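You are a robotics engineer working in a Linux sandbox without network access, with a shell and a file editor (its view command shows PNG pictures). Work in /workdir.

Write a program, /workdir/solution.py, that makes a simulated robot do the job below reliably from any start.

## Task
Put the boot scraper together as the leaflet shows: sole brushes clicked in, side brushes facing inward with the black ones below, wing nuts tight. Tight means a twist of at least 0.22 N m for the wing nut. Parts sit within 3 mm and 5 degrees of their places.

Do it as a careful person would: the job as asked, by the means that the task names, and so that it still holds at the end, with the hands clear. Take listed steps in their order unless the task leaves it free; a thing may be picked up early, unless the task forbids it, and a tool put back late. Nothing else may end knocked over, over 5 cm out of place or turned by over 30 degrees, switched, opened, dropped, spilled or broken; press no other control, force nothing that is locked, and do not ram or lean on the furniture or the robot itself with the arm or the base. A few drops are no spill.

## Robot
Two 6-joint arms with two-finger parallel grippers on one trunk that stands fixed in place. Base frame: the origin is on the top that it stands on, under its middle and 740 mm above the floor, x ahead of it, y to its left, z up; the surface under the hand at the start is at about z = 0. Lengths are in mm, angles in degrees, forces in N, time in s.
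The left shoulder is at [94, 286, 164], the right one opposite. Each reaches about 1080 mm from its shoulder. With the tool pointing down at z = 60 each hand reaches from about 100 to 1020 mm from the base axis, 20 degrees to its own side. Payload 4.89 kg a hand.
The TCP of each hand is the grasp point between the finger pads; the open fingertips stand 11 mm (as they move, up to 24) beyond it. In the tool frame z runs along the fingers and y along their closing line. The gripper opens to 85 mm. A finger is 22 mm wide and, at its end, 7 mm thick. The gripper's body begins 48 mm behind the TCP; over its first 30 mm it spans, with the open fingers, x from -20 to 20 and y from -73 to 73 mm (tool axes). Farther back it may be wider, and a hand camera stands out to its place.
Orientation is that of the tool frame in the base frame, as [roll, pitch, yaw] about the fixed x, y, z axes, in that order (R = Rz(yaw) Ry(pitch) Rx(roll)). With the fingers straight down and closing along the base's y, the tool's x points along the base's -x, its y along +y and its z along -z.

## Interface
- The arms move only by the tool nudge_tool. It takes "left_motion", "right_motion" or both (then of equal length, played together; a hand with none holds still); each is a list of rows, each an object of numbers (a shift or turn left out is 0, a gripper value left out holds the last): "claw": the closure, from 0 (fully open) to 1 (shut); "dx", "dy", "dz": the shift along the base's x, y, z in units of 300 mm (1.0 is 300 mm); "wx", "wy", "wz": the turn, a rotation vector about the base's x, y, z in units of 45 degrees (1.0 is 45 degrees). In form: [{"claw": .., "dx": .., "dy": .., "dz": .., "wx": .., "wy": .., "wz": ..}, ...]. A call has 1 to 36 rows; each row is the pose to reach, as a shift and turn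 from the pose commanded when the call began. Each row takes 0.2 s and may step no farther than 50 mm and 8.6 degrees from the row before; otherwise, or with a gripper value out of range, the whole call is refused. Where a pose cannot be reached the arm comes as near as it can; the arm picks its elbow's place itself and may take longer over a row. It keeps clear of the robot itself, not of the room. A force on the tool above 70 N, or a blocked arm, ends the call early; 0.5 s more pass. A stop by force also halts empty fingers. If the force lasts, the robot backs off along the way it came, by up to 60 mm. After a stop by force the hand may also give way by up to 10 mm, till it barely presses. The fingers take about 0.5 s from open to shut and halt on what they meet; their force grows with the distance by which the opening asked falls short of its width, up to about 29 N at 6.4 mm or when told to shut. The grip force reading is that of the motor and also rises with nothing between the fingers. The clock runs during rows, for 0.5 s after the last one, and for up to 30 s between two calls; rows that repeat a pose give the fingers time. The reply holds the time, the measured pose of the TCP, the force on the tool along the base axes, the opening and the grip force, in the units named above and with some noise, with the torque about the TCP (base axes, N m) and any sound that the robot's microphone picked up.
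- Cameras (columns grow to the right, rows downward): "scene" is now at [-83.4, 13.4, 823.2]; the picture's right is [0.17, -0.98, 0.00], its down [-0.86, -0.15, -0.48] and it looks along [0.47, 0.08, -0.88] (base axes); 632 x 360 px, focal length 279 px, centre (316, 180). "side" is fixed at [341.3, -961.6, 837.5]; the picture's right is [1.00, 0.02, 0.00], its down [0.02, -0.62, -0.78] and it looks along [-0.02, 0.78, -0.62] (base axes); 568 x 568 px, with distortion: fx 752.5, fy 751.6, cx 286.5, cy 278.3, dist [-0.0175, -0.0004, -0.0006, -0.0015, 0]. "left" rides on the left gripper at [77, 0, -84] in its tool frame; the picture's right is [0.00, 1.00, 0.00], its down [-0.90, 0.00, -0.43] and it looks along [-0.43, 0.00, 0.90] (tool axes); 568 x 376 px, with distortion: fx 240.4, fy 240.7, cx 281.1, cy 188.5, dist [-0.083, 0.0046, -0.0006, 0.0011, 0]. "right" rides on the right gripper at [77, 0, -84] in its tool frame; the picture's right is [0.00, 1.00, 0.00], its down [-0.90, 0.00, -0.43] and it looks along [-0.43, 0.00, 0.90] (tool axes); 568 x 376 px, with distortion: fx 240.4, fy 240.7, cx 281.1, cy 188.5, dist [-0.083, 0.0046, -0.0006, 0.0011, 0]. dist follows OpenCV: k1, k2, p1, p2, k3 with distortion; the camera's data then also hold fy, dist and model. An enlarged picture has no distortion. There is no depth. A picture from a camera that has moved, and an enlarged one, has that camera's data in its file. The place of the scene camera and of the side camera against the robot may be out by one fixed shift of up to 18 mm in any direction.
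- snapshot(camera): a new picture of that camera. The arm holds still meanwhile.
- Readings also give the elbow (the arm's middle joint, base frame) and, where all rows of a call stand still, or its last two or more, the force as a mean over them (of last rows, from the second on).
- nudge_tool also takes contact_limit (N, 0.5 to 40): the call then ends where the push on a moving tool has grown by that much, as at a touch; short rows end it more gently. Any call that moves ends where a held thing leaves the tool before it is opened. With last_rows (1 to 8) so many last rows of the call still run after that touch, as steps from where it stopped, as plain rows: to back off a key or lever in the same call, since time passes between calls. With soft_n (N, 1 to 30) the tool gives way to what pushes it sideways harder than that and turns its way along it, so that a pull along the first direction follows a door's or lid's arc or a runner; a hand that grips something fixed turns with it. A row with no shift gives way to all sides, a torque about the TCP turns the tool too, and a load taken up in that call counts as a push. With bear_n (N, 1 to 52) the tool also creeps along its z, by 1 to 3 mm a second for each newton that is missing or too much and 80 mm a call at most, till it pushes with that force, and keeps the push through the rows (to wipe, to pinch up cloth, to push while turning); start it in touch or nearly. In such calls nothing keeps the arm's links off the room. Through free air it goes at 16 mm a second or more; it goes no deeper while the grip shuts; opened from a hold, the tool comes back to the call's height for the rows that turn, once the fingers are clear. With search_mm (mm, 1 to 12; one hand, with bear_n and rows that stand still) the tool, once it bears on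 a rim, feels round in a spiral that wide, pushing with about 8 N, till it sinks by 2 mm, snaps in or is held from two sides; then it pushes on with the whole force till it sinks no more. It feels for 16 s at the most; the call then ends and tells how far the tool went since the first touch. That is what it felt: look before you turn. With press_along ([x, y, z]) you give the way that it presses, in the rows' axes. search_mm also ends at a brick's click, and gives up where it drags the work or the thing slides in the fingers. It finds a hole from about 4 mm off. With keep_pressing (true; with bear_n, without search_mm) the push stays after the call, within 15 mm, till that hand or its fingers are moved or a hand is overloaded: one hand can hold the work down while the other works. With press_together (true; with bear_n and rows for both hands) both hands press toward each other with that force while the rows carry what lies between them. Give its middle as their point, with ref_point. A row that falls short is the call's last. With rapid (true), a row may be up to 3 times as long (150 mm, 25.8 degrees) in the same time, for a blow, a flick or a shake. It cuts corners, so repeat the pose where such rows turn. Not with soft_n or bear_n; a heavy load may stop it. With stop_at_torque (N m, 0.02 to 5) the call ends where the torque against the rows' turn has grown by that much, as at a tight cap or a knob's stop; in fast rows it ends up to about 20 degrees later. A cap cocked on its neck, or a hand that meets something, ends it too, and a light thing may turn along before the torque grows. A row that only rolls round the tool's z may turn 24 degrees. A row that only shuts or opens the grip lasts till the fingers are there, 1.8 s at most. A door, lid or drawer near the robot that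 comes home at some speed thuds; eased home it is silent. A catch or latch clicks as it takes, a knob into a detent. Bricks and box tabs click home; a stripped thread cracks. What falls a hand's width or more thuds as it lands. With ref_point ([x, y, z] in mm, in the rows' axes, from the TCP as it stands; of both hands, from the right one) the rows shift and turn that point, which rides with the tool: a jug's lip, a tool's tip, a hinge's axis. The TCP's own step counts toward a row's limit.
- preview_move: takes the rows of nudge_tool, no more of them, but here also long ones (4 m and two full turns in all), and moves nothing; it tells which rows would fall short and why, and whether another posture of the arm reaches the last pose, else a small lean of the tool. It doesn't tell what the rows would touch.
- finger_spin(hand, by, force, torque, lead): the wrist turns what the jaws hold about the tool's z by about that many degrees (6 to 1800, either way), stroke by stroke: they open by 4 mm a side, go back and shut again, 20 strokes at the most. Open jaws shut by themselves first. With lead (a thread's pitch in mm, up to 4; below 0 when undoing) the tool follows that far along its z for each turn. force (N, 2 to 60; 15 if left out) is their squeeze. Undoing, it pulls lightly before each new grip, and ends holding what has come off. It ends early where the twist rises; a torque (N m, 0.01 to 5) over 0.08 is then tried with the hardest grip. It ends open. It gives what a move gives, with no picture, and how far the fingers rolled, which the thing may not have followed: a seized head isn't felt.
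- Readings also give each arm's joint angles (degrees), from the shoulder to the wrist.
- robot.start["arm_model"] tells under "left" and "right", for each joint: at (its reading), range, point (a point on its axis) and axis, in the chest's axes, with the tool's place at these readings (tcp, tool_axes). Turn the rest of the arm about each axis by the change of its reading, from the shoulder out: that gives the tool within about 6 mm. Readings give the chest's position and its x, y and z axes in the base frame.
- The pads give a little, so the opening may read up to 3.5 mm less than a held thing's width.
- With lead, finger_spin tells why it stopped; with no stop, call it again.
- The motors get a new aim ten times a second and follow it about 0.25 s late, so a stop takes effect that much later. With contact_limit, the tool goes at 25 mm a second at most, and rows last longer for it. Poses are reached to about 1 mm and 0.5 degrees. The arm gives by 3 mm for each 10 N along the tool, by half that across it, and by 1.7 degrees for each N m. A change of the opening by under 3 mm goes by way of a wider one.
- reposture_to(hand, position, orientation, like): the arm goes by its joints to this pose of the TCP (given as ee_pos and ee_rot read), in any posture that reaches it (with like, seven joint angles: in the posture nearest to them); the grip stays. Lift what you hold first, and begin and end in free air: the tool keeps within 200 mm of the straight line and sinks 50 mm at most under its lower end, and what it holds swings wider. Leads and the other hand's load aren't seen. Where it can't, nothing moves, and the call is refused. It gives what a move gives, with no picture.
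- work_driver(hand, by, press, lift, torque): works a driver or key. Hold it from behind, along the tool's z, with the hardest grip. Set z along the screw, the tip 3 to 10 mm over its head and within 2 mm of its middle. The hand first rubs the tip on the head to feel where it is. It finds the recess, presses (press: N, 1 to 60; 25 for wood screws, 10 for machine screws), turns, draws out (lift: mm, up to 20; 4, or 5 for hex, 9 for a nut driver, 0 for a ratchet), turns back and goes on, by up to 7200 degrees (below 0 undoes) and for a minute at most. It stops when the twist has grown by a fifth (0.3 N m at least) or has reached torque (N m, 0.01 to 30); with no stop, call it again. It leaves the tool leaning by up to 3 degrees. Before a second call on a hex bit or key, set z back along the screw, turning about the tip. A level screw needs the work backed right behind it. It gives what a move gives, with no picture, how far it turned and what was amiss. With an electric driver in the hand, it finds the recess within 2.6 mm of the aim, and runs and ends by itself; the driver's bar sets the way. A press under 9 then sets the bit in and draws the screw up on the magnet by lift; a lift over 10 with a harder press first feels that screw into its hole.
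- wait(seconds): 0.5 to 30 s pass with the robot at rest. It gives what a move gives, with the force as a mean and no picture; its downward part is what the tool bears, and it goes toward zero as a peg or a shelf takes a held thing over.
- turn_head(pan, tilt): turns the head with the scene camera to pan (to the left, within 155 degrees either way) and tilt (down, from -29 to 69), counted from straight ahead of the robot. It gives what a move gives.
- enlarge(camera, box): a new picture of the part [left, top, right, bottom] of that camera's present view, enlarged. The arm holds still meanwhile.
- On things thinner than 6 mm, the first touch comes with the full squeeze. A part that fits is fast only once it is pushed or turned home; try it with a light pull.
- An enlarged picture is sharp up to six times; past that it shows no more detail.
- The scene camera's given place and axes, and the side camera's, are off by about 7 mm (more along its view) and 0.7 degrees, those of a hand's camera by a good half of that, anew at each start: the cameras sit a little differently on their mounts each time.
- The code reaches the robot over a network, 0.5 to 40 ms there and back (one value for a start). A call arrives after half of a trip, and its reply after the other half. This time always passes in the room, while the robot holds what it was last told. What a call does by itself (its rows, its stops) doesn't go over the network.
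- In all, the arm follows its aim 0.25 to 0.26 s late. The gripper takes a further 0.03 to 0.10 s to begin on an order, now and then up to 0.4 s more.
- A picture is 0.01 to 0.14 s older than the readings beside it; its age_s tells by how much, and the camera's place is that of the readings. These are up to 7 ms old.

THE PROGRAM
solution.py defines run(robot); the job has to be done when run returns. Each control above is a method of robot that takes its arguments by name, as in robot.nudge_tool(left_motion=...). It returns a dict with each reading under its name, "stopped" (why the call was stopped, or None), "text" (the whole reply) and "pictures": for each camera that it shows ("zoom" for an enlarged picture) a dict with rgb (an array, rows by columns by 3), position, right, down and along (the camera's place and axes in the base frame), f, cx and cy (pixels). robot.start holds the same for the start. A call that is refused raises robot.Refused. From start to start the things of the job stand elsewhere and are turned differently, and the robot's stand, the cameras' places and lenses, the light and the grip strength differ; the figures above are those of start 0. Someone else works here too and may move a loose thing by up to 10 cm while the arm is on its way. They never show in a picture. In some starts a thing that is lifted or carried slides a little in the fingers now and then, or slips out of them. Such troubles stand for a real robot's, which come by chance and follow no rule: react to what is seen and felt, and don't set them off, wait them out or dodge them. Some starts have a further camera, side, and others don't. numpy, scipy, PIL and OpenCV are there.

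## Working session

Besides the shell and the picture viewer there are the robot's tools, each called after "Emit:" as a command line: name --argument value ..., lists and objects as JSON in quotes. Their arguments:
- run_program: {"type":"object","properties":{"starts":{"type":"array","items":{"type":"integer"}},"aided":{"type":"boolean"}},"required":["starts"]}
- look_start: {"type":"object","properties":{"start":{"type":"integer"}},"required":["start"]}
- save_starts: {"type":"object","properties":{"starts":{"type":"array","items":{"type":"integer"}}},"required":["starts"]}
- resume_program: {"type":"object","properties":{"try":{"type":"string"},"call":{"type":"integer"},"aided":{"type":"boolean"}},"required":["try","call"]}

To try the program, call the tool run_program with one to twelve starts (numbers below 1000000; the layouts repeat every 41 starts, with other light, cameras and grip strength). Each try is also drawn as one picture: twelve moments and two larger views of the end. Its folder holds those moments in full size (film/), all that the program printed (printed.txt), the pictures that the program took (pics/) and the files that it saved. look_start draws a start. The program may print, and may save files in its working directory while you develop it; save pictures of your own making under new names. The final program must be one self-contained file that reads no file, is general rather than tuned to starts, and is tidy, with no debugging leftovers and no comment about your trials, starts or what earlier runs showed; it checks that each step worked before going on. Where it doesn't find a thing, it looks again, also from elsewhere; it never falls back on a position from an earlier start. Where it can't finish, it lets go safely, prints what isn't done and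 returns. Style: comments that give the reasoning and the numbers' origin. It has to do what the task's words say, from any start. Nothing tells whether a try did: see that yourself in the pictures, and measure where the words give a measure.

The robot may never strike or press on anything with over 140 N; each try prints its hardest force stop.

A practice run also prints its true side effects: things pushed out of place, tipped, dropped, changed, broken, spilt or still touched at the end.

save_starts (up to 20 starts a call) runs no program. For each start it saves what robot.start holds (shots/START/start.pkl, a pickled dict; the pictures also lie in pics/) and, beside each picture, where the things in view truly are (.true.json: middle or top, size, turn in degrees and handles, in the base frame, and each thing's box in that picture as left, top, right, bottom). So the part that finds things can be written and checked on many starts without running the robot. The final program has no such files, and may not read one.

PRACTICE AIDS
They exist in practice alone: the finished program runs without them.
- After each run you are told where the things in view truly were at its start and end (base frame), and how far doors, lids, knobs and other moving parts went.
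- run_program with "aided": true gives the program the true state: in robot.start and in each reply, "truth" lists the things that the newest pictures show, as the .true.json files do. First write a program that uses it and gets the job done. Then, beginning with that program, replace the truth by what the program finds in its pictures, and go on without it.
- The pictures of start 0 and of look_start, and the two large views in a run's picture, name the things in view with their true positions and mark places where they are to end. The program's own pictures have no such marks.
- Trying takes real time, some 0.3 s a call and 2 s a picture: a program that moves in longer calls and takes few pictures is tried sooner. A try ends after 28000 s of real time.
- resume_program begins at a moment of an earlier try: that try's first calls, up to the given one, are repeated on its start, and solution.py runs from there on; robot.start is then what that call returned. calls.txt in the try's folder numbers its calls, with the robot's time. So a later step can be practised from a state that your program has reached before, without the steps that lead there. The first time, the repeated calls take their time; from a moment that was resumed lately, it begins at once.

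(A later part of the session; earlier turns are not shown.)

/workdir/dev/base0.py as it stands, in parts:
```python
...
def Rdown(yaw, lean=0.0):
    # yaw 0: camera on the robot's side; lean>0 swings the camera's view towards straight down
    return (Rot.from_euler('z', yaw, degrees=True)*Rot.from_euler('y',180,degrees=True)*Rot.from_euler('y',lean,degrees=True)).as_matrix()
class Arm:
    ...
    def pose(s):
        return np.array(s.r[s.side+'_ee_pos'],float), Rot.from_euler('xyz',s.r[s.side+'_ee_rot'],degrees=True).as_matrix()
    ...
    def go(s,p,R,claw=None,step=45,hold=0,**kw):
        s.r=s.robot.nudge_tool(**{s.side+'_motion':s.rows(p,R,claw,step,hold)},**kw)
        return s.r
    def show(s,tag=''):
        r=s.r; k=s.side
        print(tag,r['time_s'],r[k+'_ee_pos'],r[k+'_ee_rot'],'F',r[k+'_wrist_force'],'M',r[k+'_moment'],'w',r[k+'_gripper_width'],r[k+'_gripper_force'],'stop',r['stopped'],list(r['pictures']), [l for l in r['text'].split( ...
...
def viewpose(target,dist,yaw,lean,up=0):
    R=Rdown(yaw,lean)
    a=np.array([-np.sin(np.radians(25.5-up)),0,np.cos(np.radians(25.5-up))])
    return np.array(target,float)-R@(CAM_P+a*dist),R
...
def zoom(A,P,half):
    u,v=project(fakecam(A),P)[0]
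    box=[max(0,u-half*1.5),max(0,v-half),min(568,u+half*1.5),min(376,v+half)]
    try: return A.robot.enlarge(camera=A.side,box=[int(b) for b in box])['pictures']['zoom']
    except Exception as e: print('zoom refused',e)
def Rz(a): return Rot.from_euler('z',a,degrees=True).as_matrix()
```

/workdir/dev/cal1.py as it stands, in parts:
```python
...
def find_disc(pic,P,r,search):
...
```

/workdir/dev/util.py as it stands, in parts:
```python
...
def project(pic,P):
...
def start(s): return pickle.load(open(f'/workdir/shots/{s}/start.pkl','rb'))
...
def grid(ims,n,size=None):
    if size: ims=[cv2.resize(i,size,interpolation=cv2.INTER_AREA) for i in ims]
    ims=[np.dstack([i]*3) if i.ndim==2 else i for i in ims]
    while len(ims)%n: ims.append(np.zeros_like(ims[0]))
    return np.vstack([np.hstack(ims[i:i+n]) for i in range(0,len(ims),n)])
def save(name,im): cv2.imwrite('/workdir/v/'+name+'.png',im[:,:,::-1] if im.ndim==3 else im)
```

View /workdir/v/a.png

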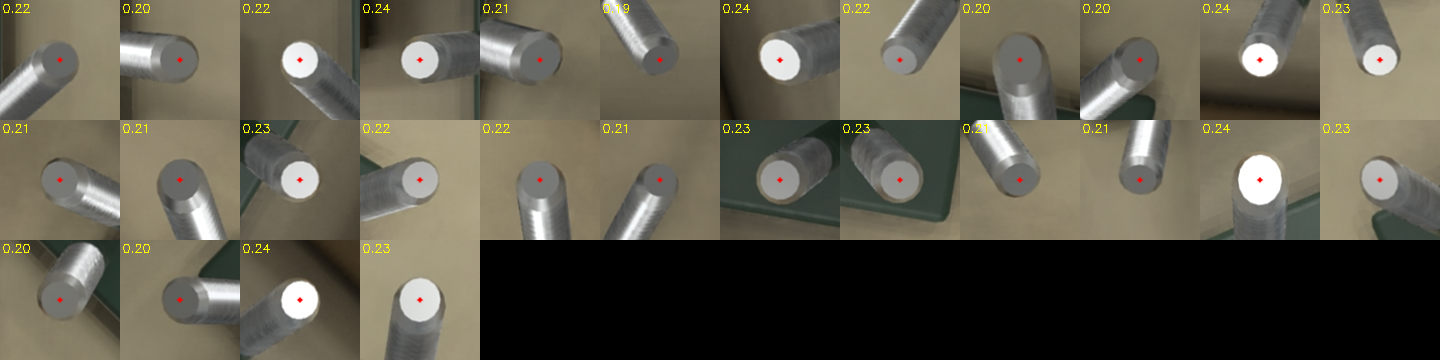

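```bash
cd /workdir; cat dev/base0.py > solution.py; cat >> solution.py <<'E'
def run(robot):
    L=Arm(robot,'left'); R=Arm(robot,'right')
    T=robot.start['truth']
    base=[t for t in T if t['name']=='scraper base'][0]
    c=np.array(base['centre']); c[2]=0; B=Rz(base['yaw'])
    L.go([400,480,400],Rdown(0)); R.r=L.r
    log=[]
    for yaw,lean,dist,off in ((0,25,380,[0,0]),(0,25,230,[0,0]),(0,0,300,[-60,0]),(-70,20,250,[0,0]),(90,25,230,[0,30]),(90,10,380,[0,-60]),(180,15,240,[0,0]),(180,0,340,[0,60])):
        p,Rm=viewpose(c+(off+[50]),dist,yaw,lean,12)
        if yaw in (90,): R.go((p+R.pose()[0])/2,Rdown(45,lean))
        if yaw==180: Rm=Rdown(175,lean)
        R.go(p,Rm,hold=3); R.show()
        pic=robot.snapshot(camera='right')['pictures']['right']
        zs=[zoom(R,c+B@np.array([sx*97,sy*51+15,100]),32) for sx in(-1,1) for sy in (-1,1)]
        zs.append(zoom(R,c,110))
        zs+= [zoom(R,c+B@np.array(q),45) for q in ([-55,-75,10],[55,-75,10],[0,-35,10],[0,70,10])] if dist<260 else []
        log.append((R.r['right_ee_pos'],R.r['right_ee_rot'],pic,zs))
    R.go(c+[0,-100,300],Rdown(90)); R.go(c+[0,-200,300],Rdown(0))
    parts=[]
    for name,P,half in (('sole',[236,-225,18],80),('stiff',[297,-140,13],90),('soft',[255,-59,13],90),('sleeve',[420,-71,14],32),('nut',[547,-215,10],32),('bar',[418,242,21],80)):
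        for yaw,lean,up in ((0,25.5,0),(0,-10,0),(90,-15,0)):
            p,Rm=viewpose(P,230 if name!='bar' else 260,yaw,lean,up)
            R.go(p,Rm,hold=3); R.show(name)
            parts.append((name,P,zoom(R,P,half)))
    pickle.dump((T,log,parts),open('calib.pkl','wb'))
E
```

```text
(no output)
```

Emit:
run_program --starts '[0]' --aided true

```text
start 0: the program ran to its end; ended at 84 s after 113 calls; force stops 0; side effects: none; picture: runs/005_start0/film.png
truly, at the start (base frame, mm): scraper base middle [263.0, 124.0, 50.0], turned -90.0 degrees; scraper bar middle [418.0, 242.0, 21.0], turned -94.0 degrees; stiff side brush middle [271.0, 364.0, 13.0], turned -34.0 degrees; soft side brush middle [521.0, 453.0, 13.0], turned 170.0 degrees; stiff side brush middle [297.0, -140.0, 13.0], turned 91.0 degrees; soft side brush middle [255.0, -59.0, 13.0], turned -86.0 degrees; spacer sleeve middle [456.0, 175.0, 14.0], turned 67.0 degrees; spacer sleeve middle [394.0, 345.0, 14.0], turned 56.0 degrees; spacer sleeve middle [420.0, -71.0, 14.0], turned 32.0 degrees; spacer sleeve middle [368.0, -279.0, 14.0], turned -115.0 degrees; sole brush middle [307.0, 525.0, 18.0], turned -136.0 degrees; sole brush middle [236.0, -225.0, 18.0], turned -79.0 degrees; wing nut middle [425.0, 405.0, 10.0], turned 134.0 degrees; wing nut middle [441.0, 511.0, 10.0], turned 24.0 degrees; wing nut middle [442.0, 101.0, 10.0], turned 128.0 degrees; wing nut middle [547.0, -215.0, 10.0], turned 149.0 degrees
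truly, at the end (base frame, mm): scraper base middle [263.0, 124.0, 50.0], turned -90.0 degrees; scraper bar middle [418.0, 242.0, 21.0], turned -94.0 degrees; stiff side brush middle [271.0, 364.0, 13.0], turned -34.0 degrees; soft side brush middle [521.0, 453.0, 13.0], turned 170.0 degrees; stiff side brush middle [297.0, -140.0, 13.0], turned 91.0 degrees; soft side brush middle [255.0, -59.0, 13.0], turned -86.0 degrees; spacer sleeve middle [456.0, 175.0, 14.0], turned 67.0 degrees; spacer sleeve middle [394.0, 345.0, 14.0], turned 56.0 degrees; spacer sleeve middle [420.0, -71.0, 14.0], turned 32.0 degrees; spacer sleeve middle [368.0, -279.0, 14.0], turned -115.0 degrees; sole brush middle [307.0, 525.0, 18.0], turned -136.0 degrees; sole brush middle [236.0, -225.0, 18.0], turned -79.0 degrees; wing nut middle [425.0, 405.0, 10.0], turned 134.0 degrees; wing nut middle [441.0, 511.0, 10.0], turned 24.0 degrees; wing nut middle [442.0, 101.0, 10.0], turned 128.0 degrees; wing nut middle [547.0, -215.0, 10.0], turned 149.0 degrees
p None [] ["right joints allow a turn about the tool's z of: [230.0, -110.0]"]
sleeve 59.1 [452.1, -71.5, 135.5] [-179.9, -25.6, 179.9] F [-0.7, 0.5, -0.1] M [0.01, 0.04, -0.03] w 85.2 0.0 stop None [] ["right joints allow a turn about the tool's z of: [150.0, -190.0]"]
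sleeve 61.2 [377.5, -69.9, 131.6] [179.8, 9.7, 179.9] F [-0.4, -0.4, -0.3] M [0.02, 0.04, 0.0] w 85.2 0.1 stop None [] ["right joints allow a turn about the tool's z of: [140.0, -200.0]"]
sleeve 64.8 [419.4, -124.8, 127.5] [-179.9, 15.1, -89.8] F [0.7, 0.5, 0.0] M [0.02, 0.03, -0.03] w 85.2 0.0 stop None [] ["right joints allow a turn about the tool's z of: [250.0, -100.0]"]
nut 68.7 [549.0, -204.4, 132.4] [176.9, -21.3, -169.1] F [-0.5, 0.6, -0.5] M [-0.01, 0.01, -0.02] w 85.2 0.0 stop stopped in row 13 (right hand): the arm was blocked (hand on something outside); the commanded pose is now the measured one [] ["right joints allow a turn about the tool's z of: [170.0, -170.0]", 'the right wrist leant on something, up to 50 N', 'hardest press of base, trunk or arm so far: 49 N', 'stops so far: 1', 'stopped in row 13 (right hand): the arm was blocked (hand on something outside); the commanded pose is now the measured one']
nut 70.9 [502.1, -214.7, 128.2] [179.7, 10.0, 179.8] F [0.7, -0.3, -1.0] M [-0.03, 0.02, 0.03] w 85.2 0.0 stop None [] ["right joints allow a turn about the tool's z of: [160.0, -180.0]", 'hardest press of base, trunk or arm so far: 49 N', 'stops so far: 1']
nut 74.4 [549.0, -269.4, 123.8] [-179.8, 14.8, -89.8] F [0.1, -0.3, 0.0] M [0.01, -0.02, 0.0] w 85.2 0.1 stop None [] ["right joints allow a turn about the tool's z of: [270.0, -80.0]", 'hardest press of base, trunk or arm so far: 49 N', 'stops so far: 1']
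bar 78.2 [450.6, 245.6, 171.1] [-180.0, -25.1, 179.8] F [-0.5, -0.8, 0.2] M [-0.01, -0.01, 0.01] w 85.2 0.1 stop None [] ["right joints allow a turn about the tool's z of: [130.0, -210.0]", 'hardest press of base, trunk or arm so far: 49 N', 'stops so far: 1']
bar 80.3 [358.9, 239.3, 165.5] [-180.0, 9.7, -180.0] F [0.6, 0.9, -0.6] M [0.0, 0.02, -0.02] w 85.2 0.0 stop None [] ["right joints allow a turn about the tool's z of: [110.0, -230.0]", 'hardest press of base, trunk or arm so far: 49 N', 'stops so far: 1']
bar 83.8 [416.1, 168.8, 155.5] [-179.7, 15.3, -89.9] F [-0.2, -0.9, 0.3] M [0.01, -0.01, 0.02] w 85.2 0.0 stop None [] ["right joints allow a turn about the tool's z of: [220.0, -130.0]", 'hardest press of base, trunk or arm so far: 49 N', 'stops so far: 1']
```

```bash
cd /workdir/dev; cat > cal2.py <<'E'
from cal1 import *
T,log,parts=pickle.load(open('../runs/005_start0/calib.pkl','rb'))
b=[t for t in T if t['name']=='scraper base'][0]; c=np.array(b['centre']); c[2]=0; B=Rz(b['yaw'])
S=[c+B@np.array([sx*97,sy*51+15,100]) for sx in(-1,1) for sy in (-1,1)]
obs=[]
for l in log:
    for k in range(4):
        z=l[3][k]
        if z is None: continue
        u,sc,r=find_disc(z,S[k],3.0,70)
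        if sc>.15: obs.append((z,k,u))
def fix(z,x):
    A=np.c_[z['right'],z['down'],z['along']]; A2=A@Rot.from_rotvec(x[3:6],degrees=True).as_matrix()
    return dict(z,position=z['position']+A@x[:3],right=A2[:,0],down=A2[:,1],along=A2[:,2])
def f(x):
    P=x[6:18].reshape(4,3)
    return np.concatenate([(project(dict(fix(z,x),f=z['f']*(1+x[18]/100*FF)),P[k])[0]-u)/z['f']*np.linalg.norm(P[k]-z['position']) for z,k,u in obs]+[[x[18]*.001]])
for FF in (1,0):
    r=least_squares(f,np.r_[np.zeros(6),np.ravel(S),0],loss='cauchy',f_scale=.3)
    if __name__=='__main__':
        print(len(obs),'cam',r.x[:6],r.x[18],'res mm',np.sqrt(np.median(r.fun**2)),np.abs(r.fun).max()); print((r.x[6:18].reshape(4,3)-c)@B)
        J=r.jac; print('sd',np.sqrt(np.diag(np.linalg.inv(J.T@J)))*.1)
X=r.x
if __name__=='__main__':
    save('a',grid([p[2]['rgb'] for p in parts if p[0] in('sole','stiff','bar')],3))
    save('b',grid([p[2]['rgb'] for p in parts if p[0] in('sleeve','nut')]+[log[1][3][k]['rgb'] for k in (5,7,8)],3))
E
python3 cal2.py
```

```text
32 cam [-1.27 -0.4  -0.64  0.08 -0.29  0.25] -0.07635985768534555 res mm 0.09812798997286 0.6218811781773392
[[-95.68 -35.33 101.57]
 [-95.64  65.15 101.47]
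 [ 95.21 -35.8  101.11]
 [ 95.48  64.77 101.1 ]]
sd [0.1  0.09 0.32 0.02 0.02 0.04 0.08 0.12 0.23 0.13 0.11 0.26 0.1  0.11 0.22 0.1  0.15 0.22 0.09]
32 cam [-1.29 -0.43 -0.63  0.08 -0.28  0.25] 0.0 res mm 0.10483518389332254 0.6418144336994646
[[-95.64 -35.33 101.5 ]
 [-95.6   65.1  101.4 ]
 [ 95.16 -35.77 101.05]
 [ 95.41  64.75 101.03]]
sd [  0.09   0.09   0.33   0.02   0.02   0.04   0.08   0.11   0.21   0.12   0.11   0.24   0.09   0.09   0.21   0.09   0.13   0.21 100.  ]
```

View /workdir/v/a.png

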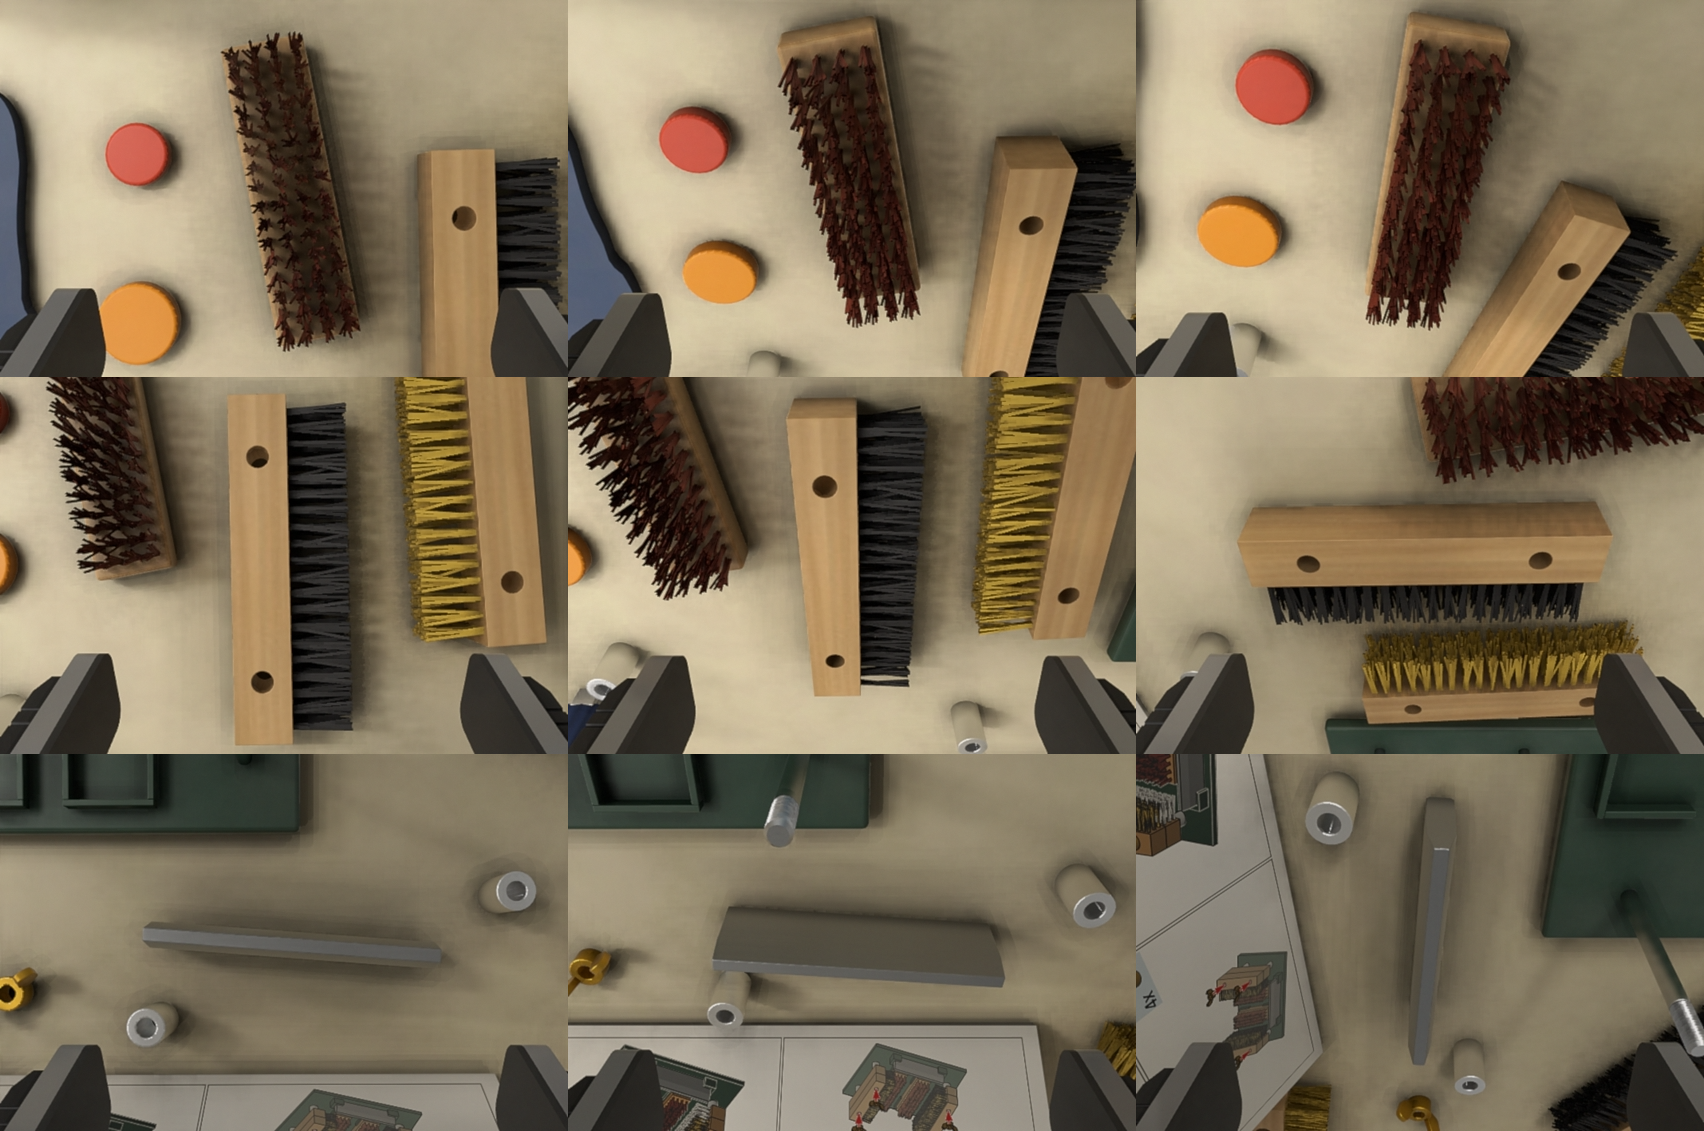

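View /workdir/v/b.png

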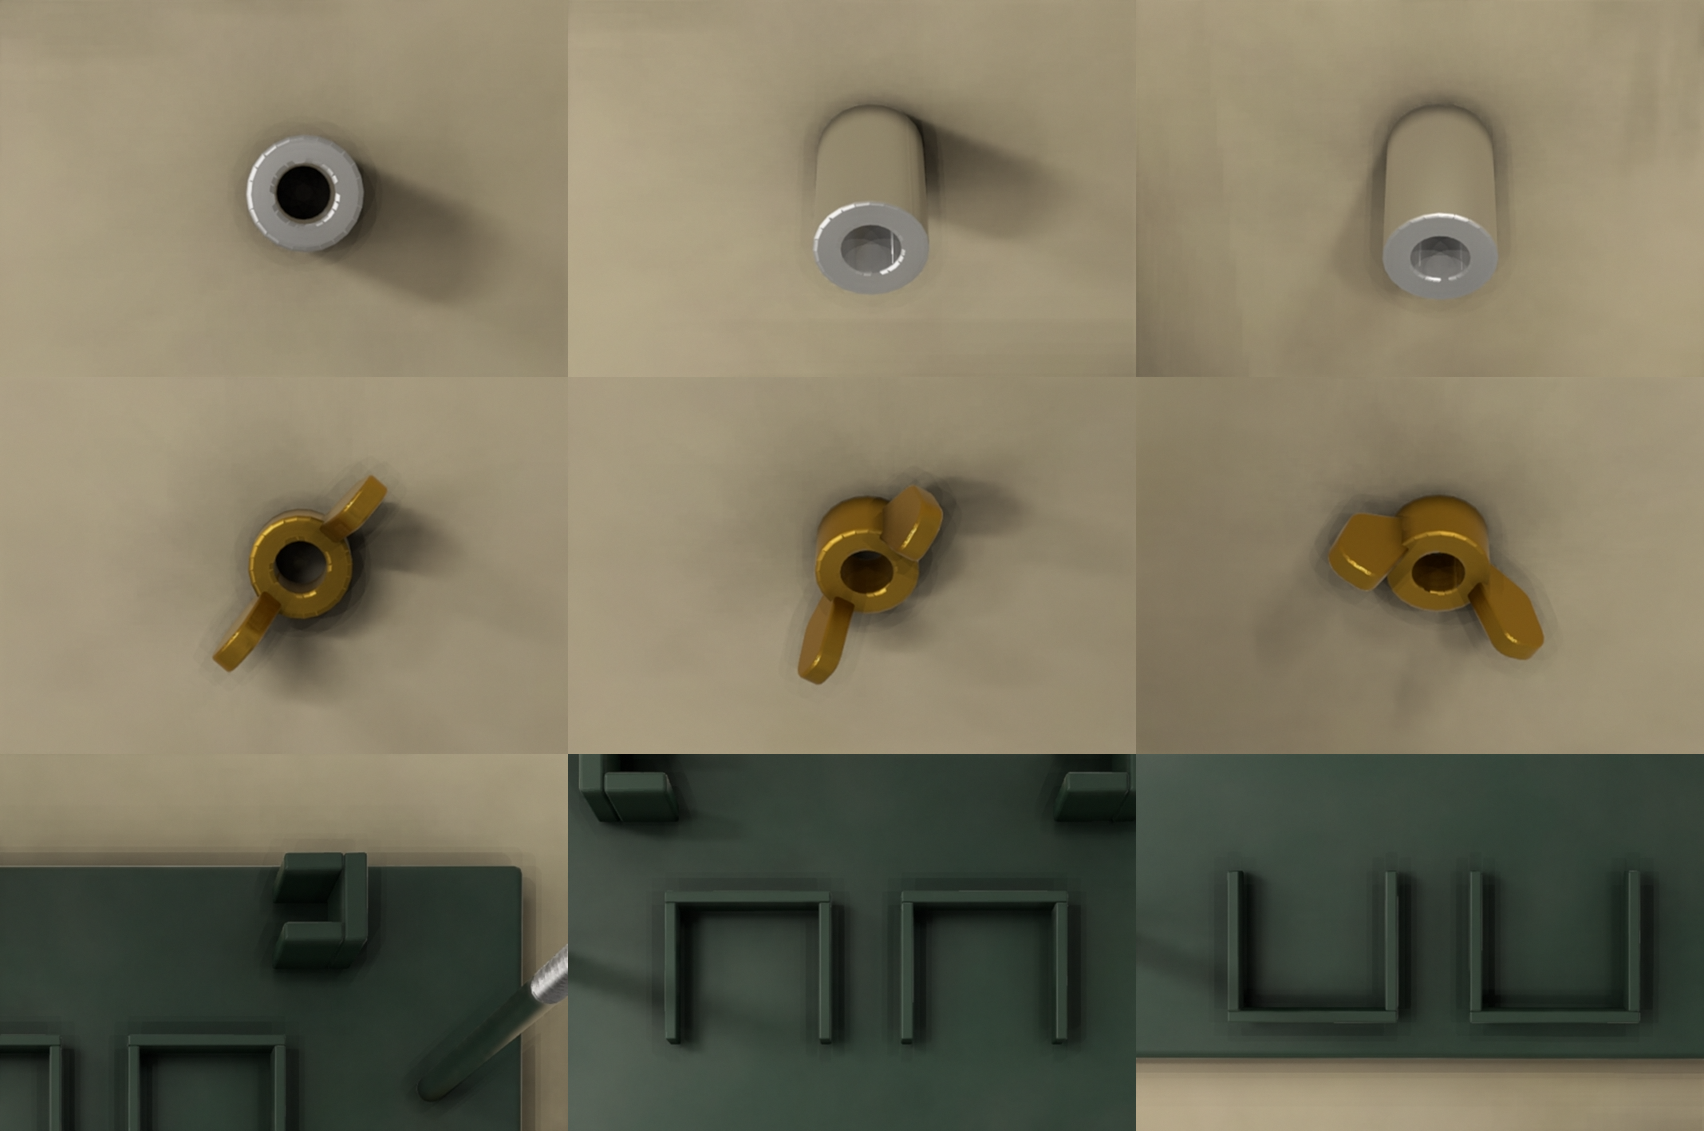

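```bash
cd /workdir/dev; cat > cal3.py <<'E'
from cal2 import *
def studs(x): 
    return np.array([[x[0],x[1],0]+Rz(x[2])@np.array([sx*95,sy*50+15,x[3]]) for sx in(-1,1) for sy in (-1,1)])
def g(x):
    P=studs(x[6:10])
    return np.concatenate([(project(fix(z,x),P[k])[0]-u)/z['f']*np.linalg.norm(P[k]-z['position']) for z,k,u in obs])
r=least_squares(g,np.r_[np.zeros(6),c[:2],b['yaw'],100],loss='cauchy',f_scale=.3)
X=r.x; C=np.r_[X[6:8],0]; B=Rz(X[8])
def rect(pic,C,B,xs,ys,z):
    U,V=np.meshgrid(xs,ys)
    P=C+np.c_[U.ravel(),V.ravel(),np.full(U.size,z)]@B.T
    uv=project(fix(pic,X),P).reshape(*U.shape,2).astype(np.float32)
    return cv2.remap(pic['rgb'],uv[...,0],uv[...,1],cv2.INTER_CUBIC)
if __name__=='__main__':
    print(r.x); print(r.fun.reshape(-1,8))
    # plane sweep of edge profiles
    def prof(pic,xs,ys,z,axis):
        im=rect(pic,C,B,xs,ys,z).astype(float); return im.mean(axis)[:,1]
    def edges(p,s,n=8):
        d=ndi.gaussian_filter1d(np.log(p+3),2,order=1); a=np.abs(d)
        i=[k for k in range(1,len(a)-1) if a[k]>a[k-1] and a[k]>=a[k+1]]
        i=sorted(sorted(i,key=lambda k:-a[k])[:n]); return ' '.join('%.1f%s'%(s[k],'+' if d[k]>0 else '-') for k in i)
    for v in (1,3,4,6):
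        print('view',v,(fix(log[v][2],X)['position']-C)@B)
        for z in (14,16,18):
            xs=np.arange(-55,55,.1); print('  z',z,'x:',edges(prof(log[v][3][7],xs,np.arange(-35,-28,.5),z,0),xs))
        for z in (16,):
            ys=np.arange(-60,-35,.1); print('  z',z,'y:',edges(prof(log[v][3][7],np.arange(15,35,.5),ys,z,1),ys,3), end=' | ')
            ys=np.arange(70,92,.1); print(edges(prof(log[v][3][8],np.arange(15,35,.5),ys,z,1),ys,3))
    ims=[]
    for z in (24,28):
        for v in (1,3,4,6):
            im=rect(log[v][3][6],C,B,np.arange(40,80,.1),np.arange(-100,-60,.1),z); im=np.clip(im*2.5,0,255).astype(np.uint8)
            for k in range(0,400,50): im[k,::3]=255; im[::3,k]=255
            ims.append(im)
    save('a',grid(ims,4))
E
python3 cal3.py
```

```text
[ -1.33  -0.67   1.11   0.1   -0.26   0.18 262.56 124.32 -90.04 100.44]
[[ 0.05  0.15 -0.02 -0.69 -0.06 -0.01  0.1  -0.15]
 [ 0.3  -0.06  0.19 -0.08  0.15 -0.2   0.13 -0.02]
 [-0.34 -0.09 -0.31 -0.21 -0.04  0.04  0.05  0.04]
 [-0.07  0.1  -0.03  0.23 -0.1   0.1   0.02  0.18]
 [-0.14  0.12  0.02  0.09 -0.06 -0.18 -0.25  0.04]
 [-0.03  0.14  0.17 -0.04 -0.29  0.55  0.38  0.78]
 [-0.06 -0.04  0.03  0.05 -0.05 -0.08  0.05 -0.14]
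 [-0.04 -0.23  0.52 -0.16  0.04  0.07 -0.02  0.11]]
view 1 [  1.02  47.19 273.48]
  z 14 x: -53.7+ -50.6- -12.6+ -9.2- 9.4+ 10.0+ 12.7- 51.1+
  z 16 x: -53.2+ -50.2- -15.7- -12.5+ -9.1- 9.3+ 12.6- 50.7+
  z 18 x: -52.8+ -49.8- -15.6- -12.4+ -9.0- 9.3+ 12.6- 50.3+
  z 16 y: -46.0- -45.0- -43.7+ | 86.4- 87.3+ 90.5-
view 3 [ 26.55  12.82 296.73]
  z 14 x: -54.6+ -51.4- -13.3+ -10.2- 8.8+ 49.5+ 53.2- 54.6-
  z 16 x: -54.0+ -50.9- -13.0+ -9.9- 8.9+ 49.4+ 53.0- 54.6-
  z 18 x: -53.4+ -50.3- -12.7+ -9.6- 9.1+ 49.2+ 52.9- 54.6-
  z 16 y: -48.5+ -45.6- -42.7+ | 86.0- 87.6+ 90.7-
view 4 [-59.84   1.02 276.78]
  z 14 x: -49.5+ -12.1+ -11.0+ -8.1- 9.9+ 11.1+ 52.3+ 53.3-
  z 16 x: -49.7+ -12.5+ -11.3+ -8.5- 9.4+ 10.6+ 51.5+ 52.4-
  z 18 x: -49.8+ -12.8+ -11.7+ -8.9- 8.9+ 10.0+ 50.6+ 51.5-
  z 16 y: -45.4- -44.1+ -42.8+ | 85.9- 86.9+ 88.0+
view 6 [  3.24  -5.49 289.09]
  z 14 x: -54.1+ -50.9- -12.8+ -9.6- 9.1+ 12.4- 50.7+ 53.6-
  z 16 x: -53.6+ -50.5- -12.7+ -9.5- 9.1+ 12.3- 50.4+ 53.2-
  z 18 x: -53.2+ -50.1- -12.5+ -9.4- 9.0+ 12.3- 50.0+ 52.9-
  z 16 y: -48.2+ -45.3- -44.2+ | 85.9- 88.1+ 91.1-
```

View /workdir/v/a.png

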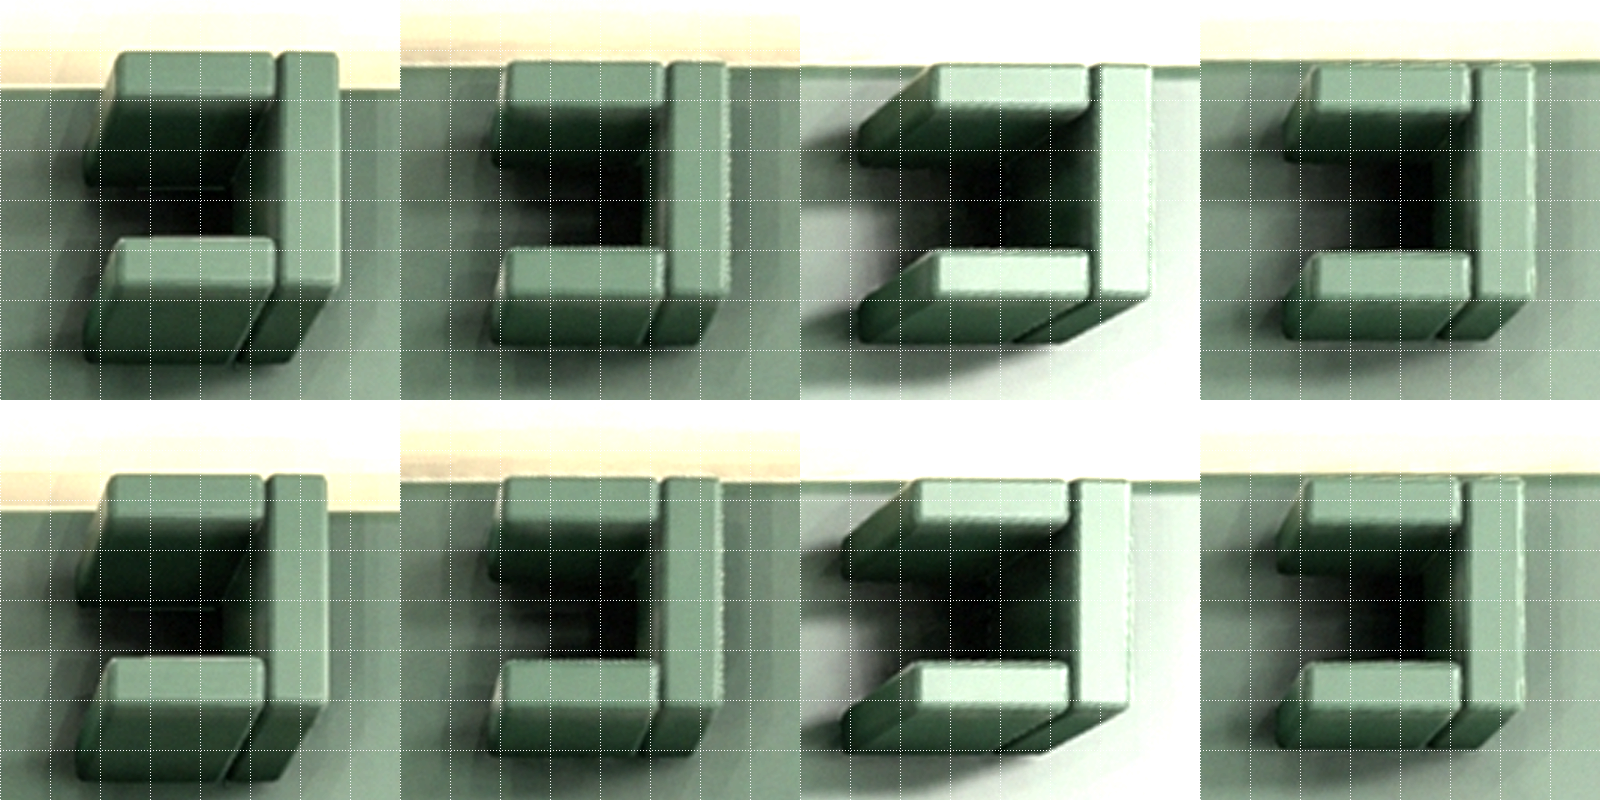

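```bash
cd /workdir; cat >> dev/base0.py <<'E'
def exact(A,p,R,n=3,claw=None):
    for i in range(n):
        A.go(p,R,claw=claw,hold=1)
        q,S=A.pose()
        if np.linalg.norm(q-p)<.25 and Rot.from_matrix(S@R.T).magnitude()<.003: break
def rel(A,d,n=1,hold=0,claw=None,**kw):
    rows=[dict(dx=float(d[0]*k/n/300),dy=float(d[1]*k/n/300),dz=float(d[2]*k/n/300),**({} if claw is None else {'claw':float(claw)})) for k in list(range(1,n+1))+[n]*hold]
    A.r=A.robot.nudge_tool(**{A.side+'_motion':rows},**kw); return A.r
def cl(w): return 1-w/85
def brief(A,tag=''):
    r=A.r; k=A.side
    print(tag,r['time_s'],r[k+'_ee_pos'],r[k+'_ee_rot'],'F',r[k+'_wrist_force'],'M',r[k+'_moment'],'w',r[k+'_gripper_width'],r[k+'_gripper_force'],[l for l in r['text'].split('\n') if not l.startswith(('left','right','chest','head pan','time_s'))])
def tr(A,name,near):
    T=A.robot.snapshot(camera=A.side)['truth']
    t=[t for t in T if t['name']==name]
    t=min(t,key=lambda t:np.linalg.norm(np.array(t['centre'][:2])-near[:2])); print('   truth',{k:v for k,v in t.items() if k!='size'}); return t
E
cat dev/base0.py > solution.py; cat >> solution.py <<'E'
C=np.array([262.56,124.32,0]); B=Rz(-90.04)
def pick(A,xy,yaw,z,w,Z=150):
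    p=np.r_[xy,z]; R=Rdown(yaw)
    A.go(np.r_[xy,Z],R,claw=cl(w)); exact(A,p+[0,0,50],R); exact(A,p,R); brief(A,'at')
    rel(A,[0,0,0],claw=1,hold=1); brief(A,'shut')
    rel(A,[0,0,Z-z],n=4); brief(A,'up')
    A.robot.enlarge(camera=A.side,box=[130,120,430,376])
def run(robot):
    L=Arm(robot,'left'); A=Arm(robot,'right')
    L.go([400,480,400],Rdown(0)); A.r=L.r
    A.go([350,-200,200],Rdown(0))
    for w in (85,60,36,18,0):
        exact(A,np.array([430,-170,30.]),Rdown(0),claw=cl(w))
        rel(A,[0,0,-25],n=12,contact_limit=3); brief(A,'touch %d'%w)
        rel(A,[0,0,15])
    A.go([430,-170,150],Rdown(0))
    pick(A,[236,-225],11,26,50)
    P=C+B@[31,21,0]
    A.go(P+[0,0,150],Rdown(0)); exact(A,P+[0,0,50],Rdown(-.04)); brief(A,'over')
    robot.enlarge(camera='right',box=[130,60,430,376]); tr(A,'sole brush',P)
    for i in range(16):
        rel(A,[0,0,-1.5],hold=2); brief(A,'dn')
        if A.r['right_wrist_force'][2]>35: break
    tr(A,'sole brush',P)
    robot.enlarge(camera='right',box=[130,60,430,376])
    rel(A,[0,0,0],claw=cl(42),hold=1); brief(A,'open')
    rel(A,[0,0,120],n=4); tr(A,'sole brush',P)
    pick(A,[418,242],86,42,30)
    P=C+B@[0,-81,0]
    A.go(P+[0,0,190],Rdown(90)); exact(A,P+[0,0,78],Rdown(89.96)); brief(A,'over')
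    robot.enlarge(camera='right',box=[130,60,430,376]); tr(A,'scraper bar',P)
    for i in range(16):
        rel(A,[0,0,-2.5],hold=2); brief(A,'dn')
        if A.r['right_wrist_force'][2]>15: break
    tr(A,'scraper bar',P)
    rel(A,[0,0,0],claw=cl(25),hold=1); brief(A,'open')
    rel(A,[0,0,120],n=4); tr(A,'scraper bar',P)
E
```

```text
(no output)
```

Emit:
run_program --starts '[0]' --aided true

```text
start 0: the program ran to its end; ended at 99 s after 93 calls; force stops 0; side effects: none; picture: runs/006_start0/film.png
truly, at the start (base frame, mm): scraper base middle [263.0, 124.0, 50.0], turned -90.0 degrees; scraper bar middle [418.0, 242.0, 21.0], turned -94.0 degrees; stiff side brush middle [271.0, 364.0, 13.0], turned -34.0 degrees; soft side brush middle [521.0, 453.0, 13.0], turned 170.0 degrees; stiff side brush middle [297.0, -140.0, 13.0], turned 91.0 degrees; soft side brush middle [255.0, -59.0, 13.0], turned -86.0 degrees; spacer sleeve middle [456.0, 175.0, 14.0], turned 67.0 degrees; spacer sleeve middle [394.0, 345.0, 14.0], turned 56.0 degrees; spacer sleeve middle [420.0, -71.0, 14.0], turned 32.0 degrees; spacer sleeve middle [368.0, -279.0, 14.0], turned -115.0 degrees; sole brush middle [307.0, 525.0, 18.0], turned -136.0 degrees; sole brush middle [236.0, -225.0, 18.0], turned -79.0 degrees; wing nut middle [425.0, 405.0, 10.0], turned 134.0 degrees; wing nut middle [441.0, 511.0, 10.0], turned 24.0 degrees; wing nut middle [442.0, 101.0, 10.0], turned 128.0 degrees; wing nut middle [547.0, -215.0, 10.0], turned 149.0 degrees
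truly, at the end (base frame, mm): scraper base middle [263.0, 124.0, 50.0], turned -90.0 degrees; scraper bar middle [182.0, 126.0, 43.0], turned -90.0 degrees; stiff side brush middle [271.0, 364.0, 13.0], turned -34.0 degrees; soft side brush middle [521.0, 453.0, 13.0], turned 170.0 degrees; stiff side brush middle [297.0, -140.0, 13.0], turned 91.0 degrees; soft side brush middle [255.0, -59.0, 13.0], turned -86.0 degrees; spacer sleeve middle [456.0, 175.0, 14.0], turned 67.0 degrees; spacer sleeve middle [394.0, 345.0, 14.0], turned 56.0 degrees; spacer sleeve middle [420.0, -71.0, 14.0], turned 32.0 degrees; spacer sleeve middle [368.0, -279.0, 14.0], turned -115.0 degrees; sole brush middle [307.0, 525.0, 18.0], turned -136.0 degrees; sole brush middle [283.0, 93.0, 31.0], turned -90.0 degrees; wing nut middle [425.0, 405.0, 10.0], turned 134.0 degrees; wing nut middle [441.0, 511.0, 10.0], turned 24.0 degrees; wing nut middle [442.0, 101.0, 10.0], turned 128.0 degrees; wing nut middle [547.0, -215.0, 10.0], turned 149.0 degrees
1, 92.9, 36.1] [179.8, 0.0, 179.6] F [-5.1, -4.4, 18.6] M [-0.14, 0.08, 0.0] w 36.0 28.6 []
dn 64.8 [284.1, 93.0, 36.0] [180.0, -0.1, 179.6] F [-6.0, -7.0, 21.4] M [-0.19, 0.11, 0.02] w 36.0 28.7 []
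dn 65.9 [284.1, 92.9, 36.0] [180.0, -0.1, 179.6] F [-7.0, -5.4, 27.1] M [-0.27, 0.11, -0.03] w 36.0 28.8 []
dn 67.0 [284.1, 92.9, 36.0] [180.0, -0.1, 179.6] F [-7.5, -5.5, 29.4] M [-0.3, 0.14, 0.02] w 36.0 29.0 []
   truth {'name': 'sole brush', 'centre': [283.0, 93.0, 31.0], 'yaw': -90.0, 'tilt': 0, 'foot_top_z': [13.0, 49.0]}
open 69.4 [284.1, 92.9, 36.0] [180.0, 0.0, 179.6] F [0.9, -0.5, -0.2] M [0.01, -0.01, 0.03] w 41.9 0.0 ['heard: pop']
   truth {'name': 'sole brush', 'centre': [283.0, 93.0, 31.0], 'yaw': -90.0, 'tilt': 0, 'foot_top_z': [13.0, 49.0]}
at 79.4 [418.1, 242.6, 41.7] [-179.6, -0.2, -93.6] F [-0.2, 0.0, -0.3] M [-0.01, 0.01, 0.01] w 30.0 0.1 []
shut 80.7 [418.2, 242.6, 41.8] [-179.6, -0.2, -93.7] F [1.1, -0.6, 0.1] M [0.03, -0.01, -0.05] w 12.1 28.9 []
up 82.0 [416.6, 241.0, 150.7] [-179.6, -0.3, -93.6] F [0.4, 0.5, -1.8] M [0.0, 0.02, 0.03] w 12.1 29.0 []
over 87.1 [181.7, 125.0, 78.6] [179.7, 0.1, -90.0] F [0.3, 0.0, -1.5] M [0.02, -0.03, 0.02] w 12.1 29.0 []
   truth {'name': 'scraper bar', 'centre': [181.0, 125.0, 58.0], 'yaw': -90.0, 'tilt': 0, 'foot_top_z': [36.0, 79.0]}
dn 88.3 [181.3, 126.1, 76.0] [179.7, 0.1, -90.0] F [-0.3, -0.6, -1.7] M [-0.01, 0.01, 0.01] w 12.1 28.9 []
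dn 89.4 [182.3, 126.1, 72.5] [179.7, 0.1, -90.0] F [1.3, -1.5, -1.5] M [0.01, 0.05, 0.0] w 12.1 28.6 []
dn 90.5 [182.6, 126.2, 70.8] [179.7, 0.6, -89.9] F [0.0, 1.4, 3.0] M [0.28, -0.03, 0.01] w 12.1 28.3 []
dn 91.6 [182.2, 125.5, 68.6] [179.7, 0.4, -90.0] F [-0.3, -1.3, 2.9] M [0.19, -0.01, -0.05] w 12.1 28.3 []
dn 92.8 [182.2, 125.9, 66.2] [179.7, 0.4, -90.0] F [0.2, -1.6, 3.3] M [0.24, -0.05, 0.01] w 12.1 29.1 []
dn 93.9 [181.9, 126.0, 63.4] [179.7, 0.3, -90.0] F [0.7, -2.8, 2.8] M [0.18, -0.06, 0.06] w 12.1 28.7 []
dn 95.0 [181.9, 126.2, 63.3] [179.7, 0.2, -90.0] F [0.3, -4.1, 11.5] M [0.03, 0.0, -0.02] w 12.1 29.2 []
dn 96.1 [181.8, 126.2, 63.3] [179.9, 0.2, -90.0] F [1.3, -2.6, 15.9] M [-0.07, -0.06, -0.03] w 12.1 28.8 []
   truth {'name': 'scraper bar', 'centre': [182.0, 126.0, 43.0], 'yaw': -90.0, 'tilt': 8, 'foot_top_z': [13.0, 73.0]}
open 98.1 [181.7, 126.1, 63.3] [179.9, 0.2, -90.0] F [0.4, -0.9, -0.1] M [-0.02, 0.01, -0.03] w 25.9 0.1 []
   truth {'name': 'scraper bar', 'centre': [182.0, 126.0, 43.0], 'yaw': -90.0, 'tilt': 8, 'foot_top_z': [13.0, 73.0]}
```

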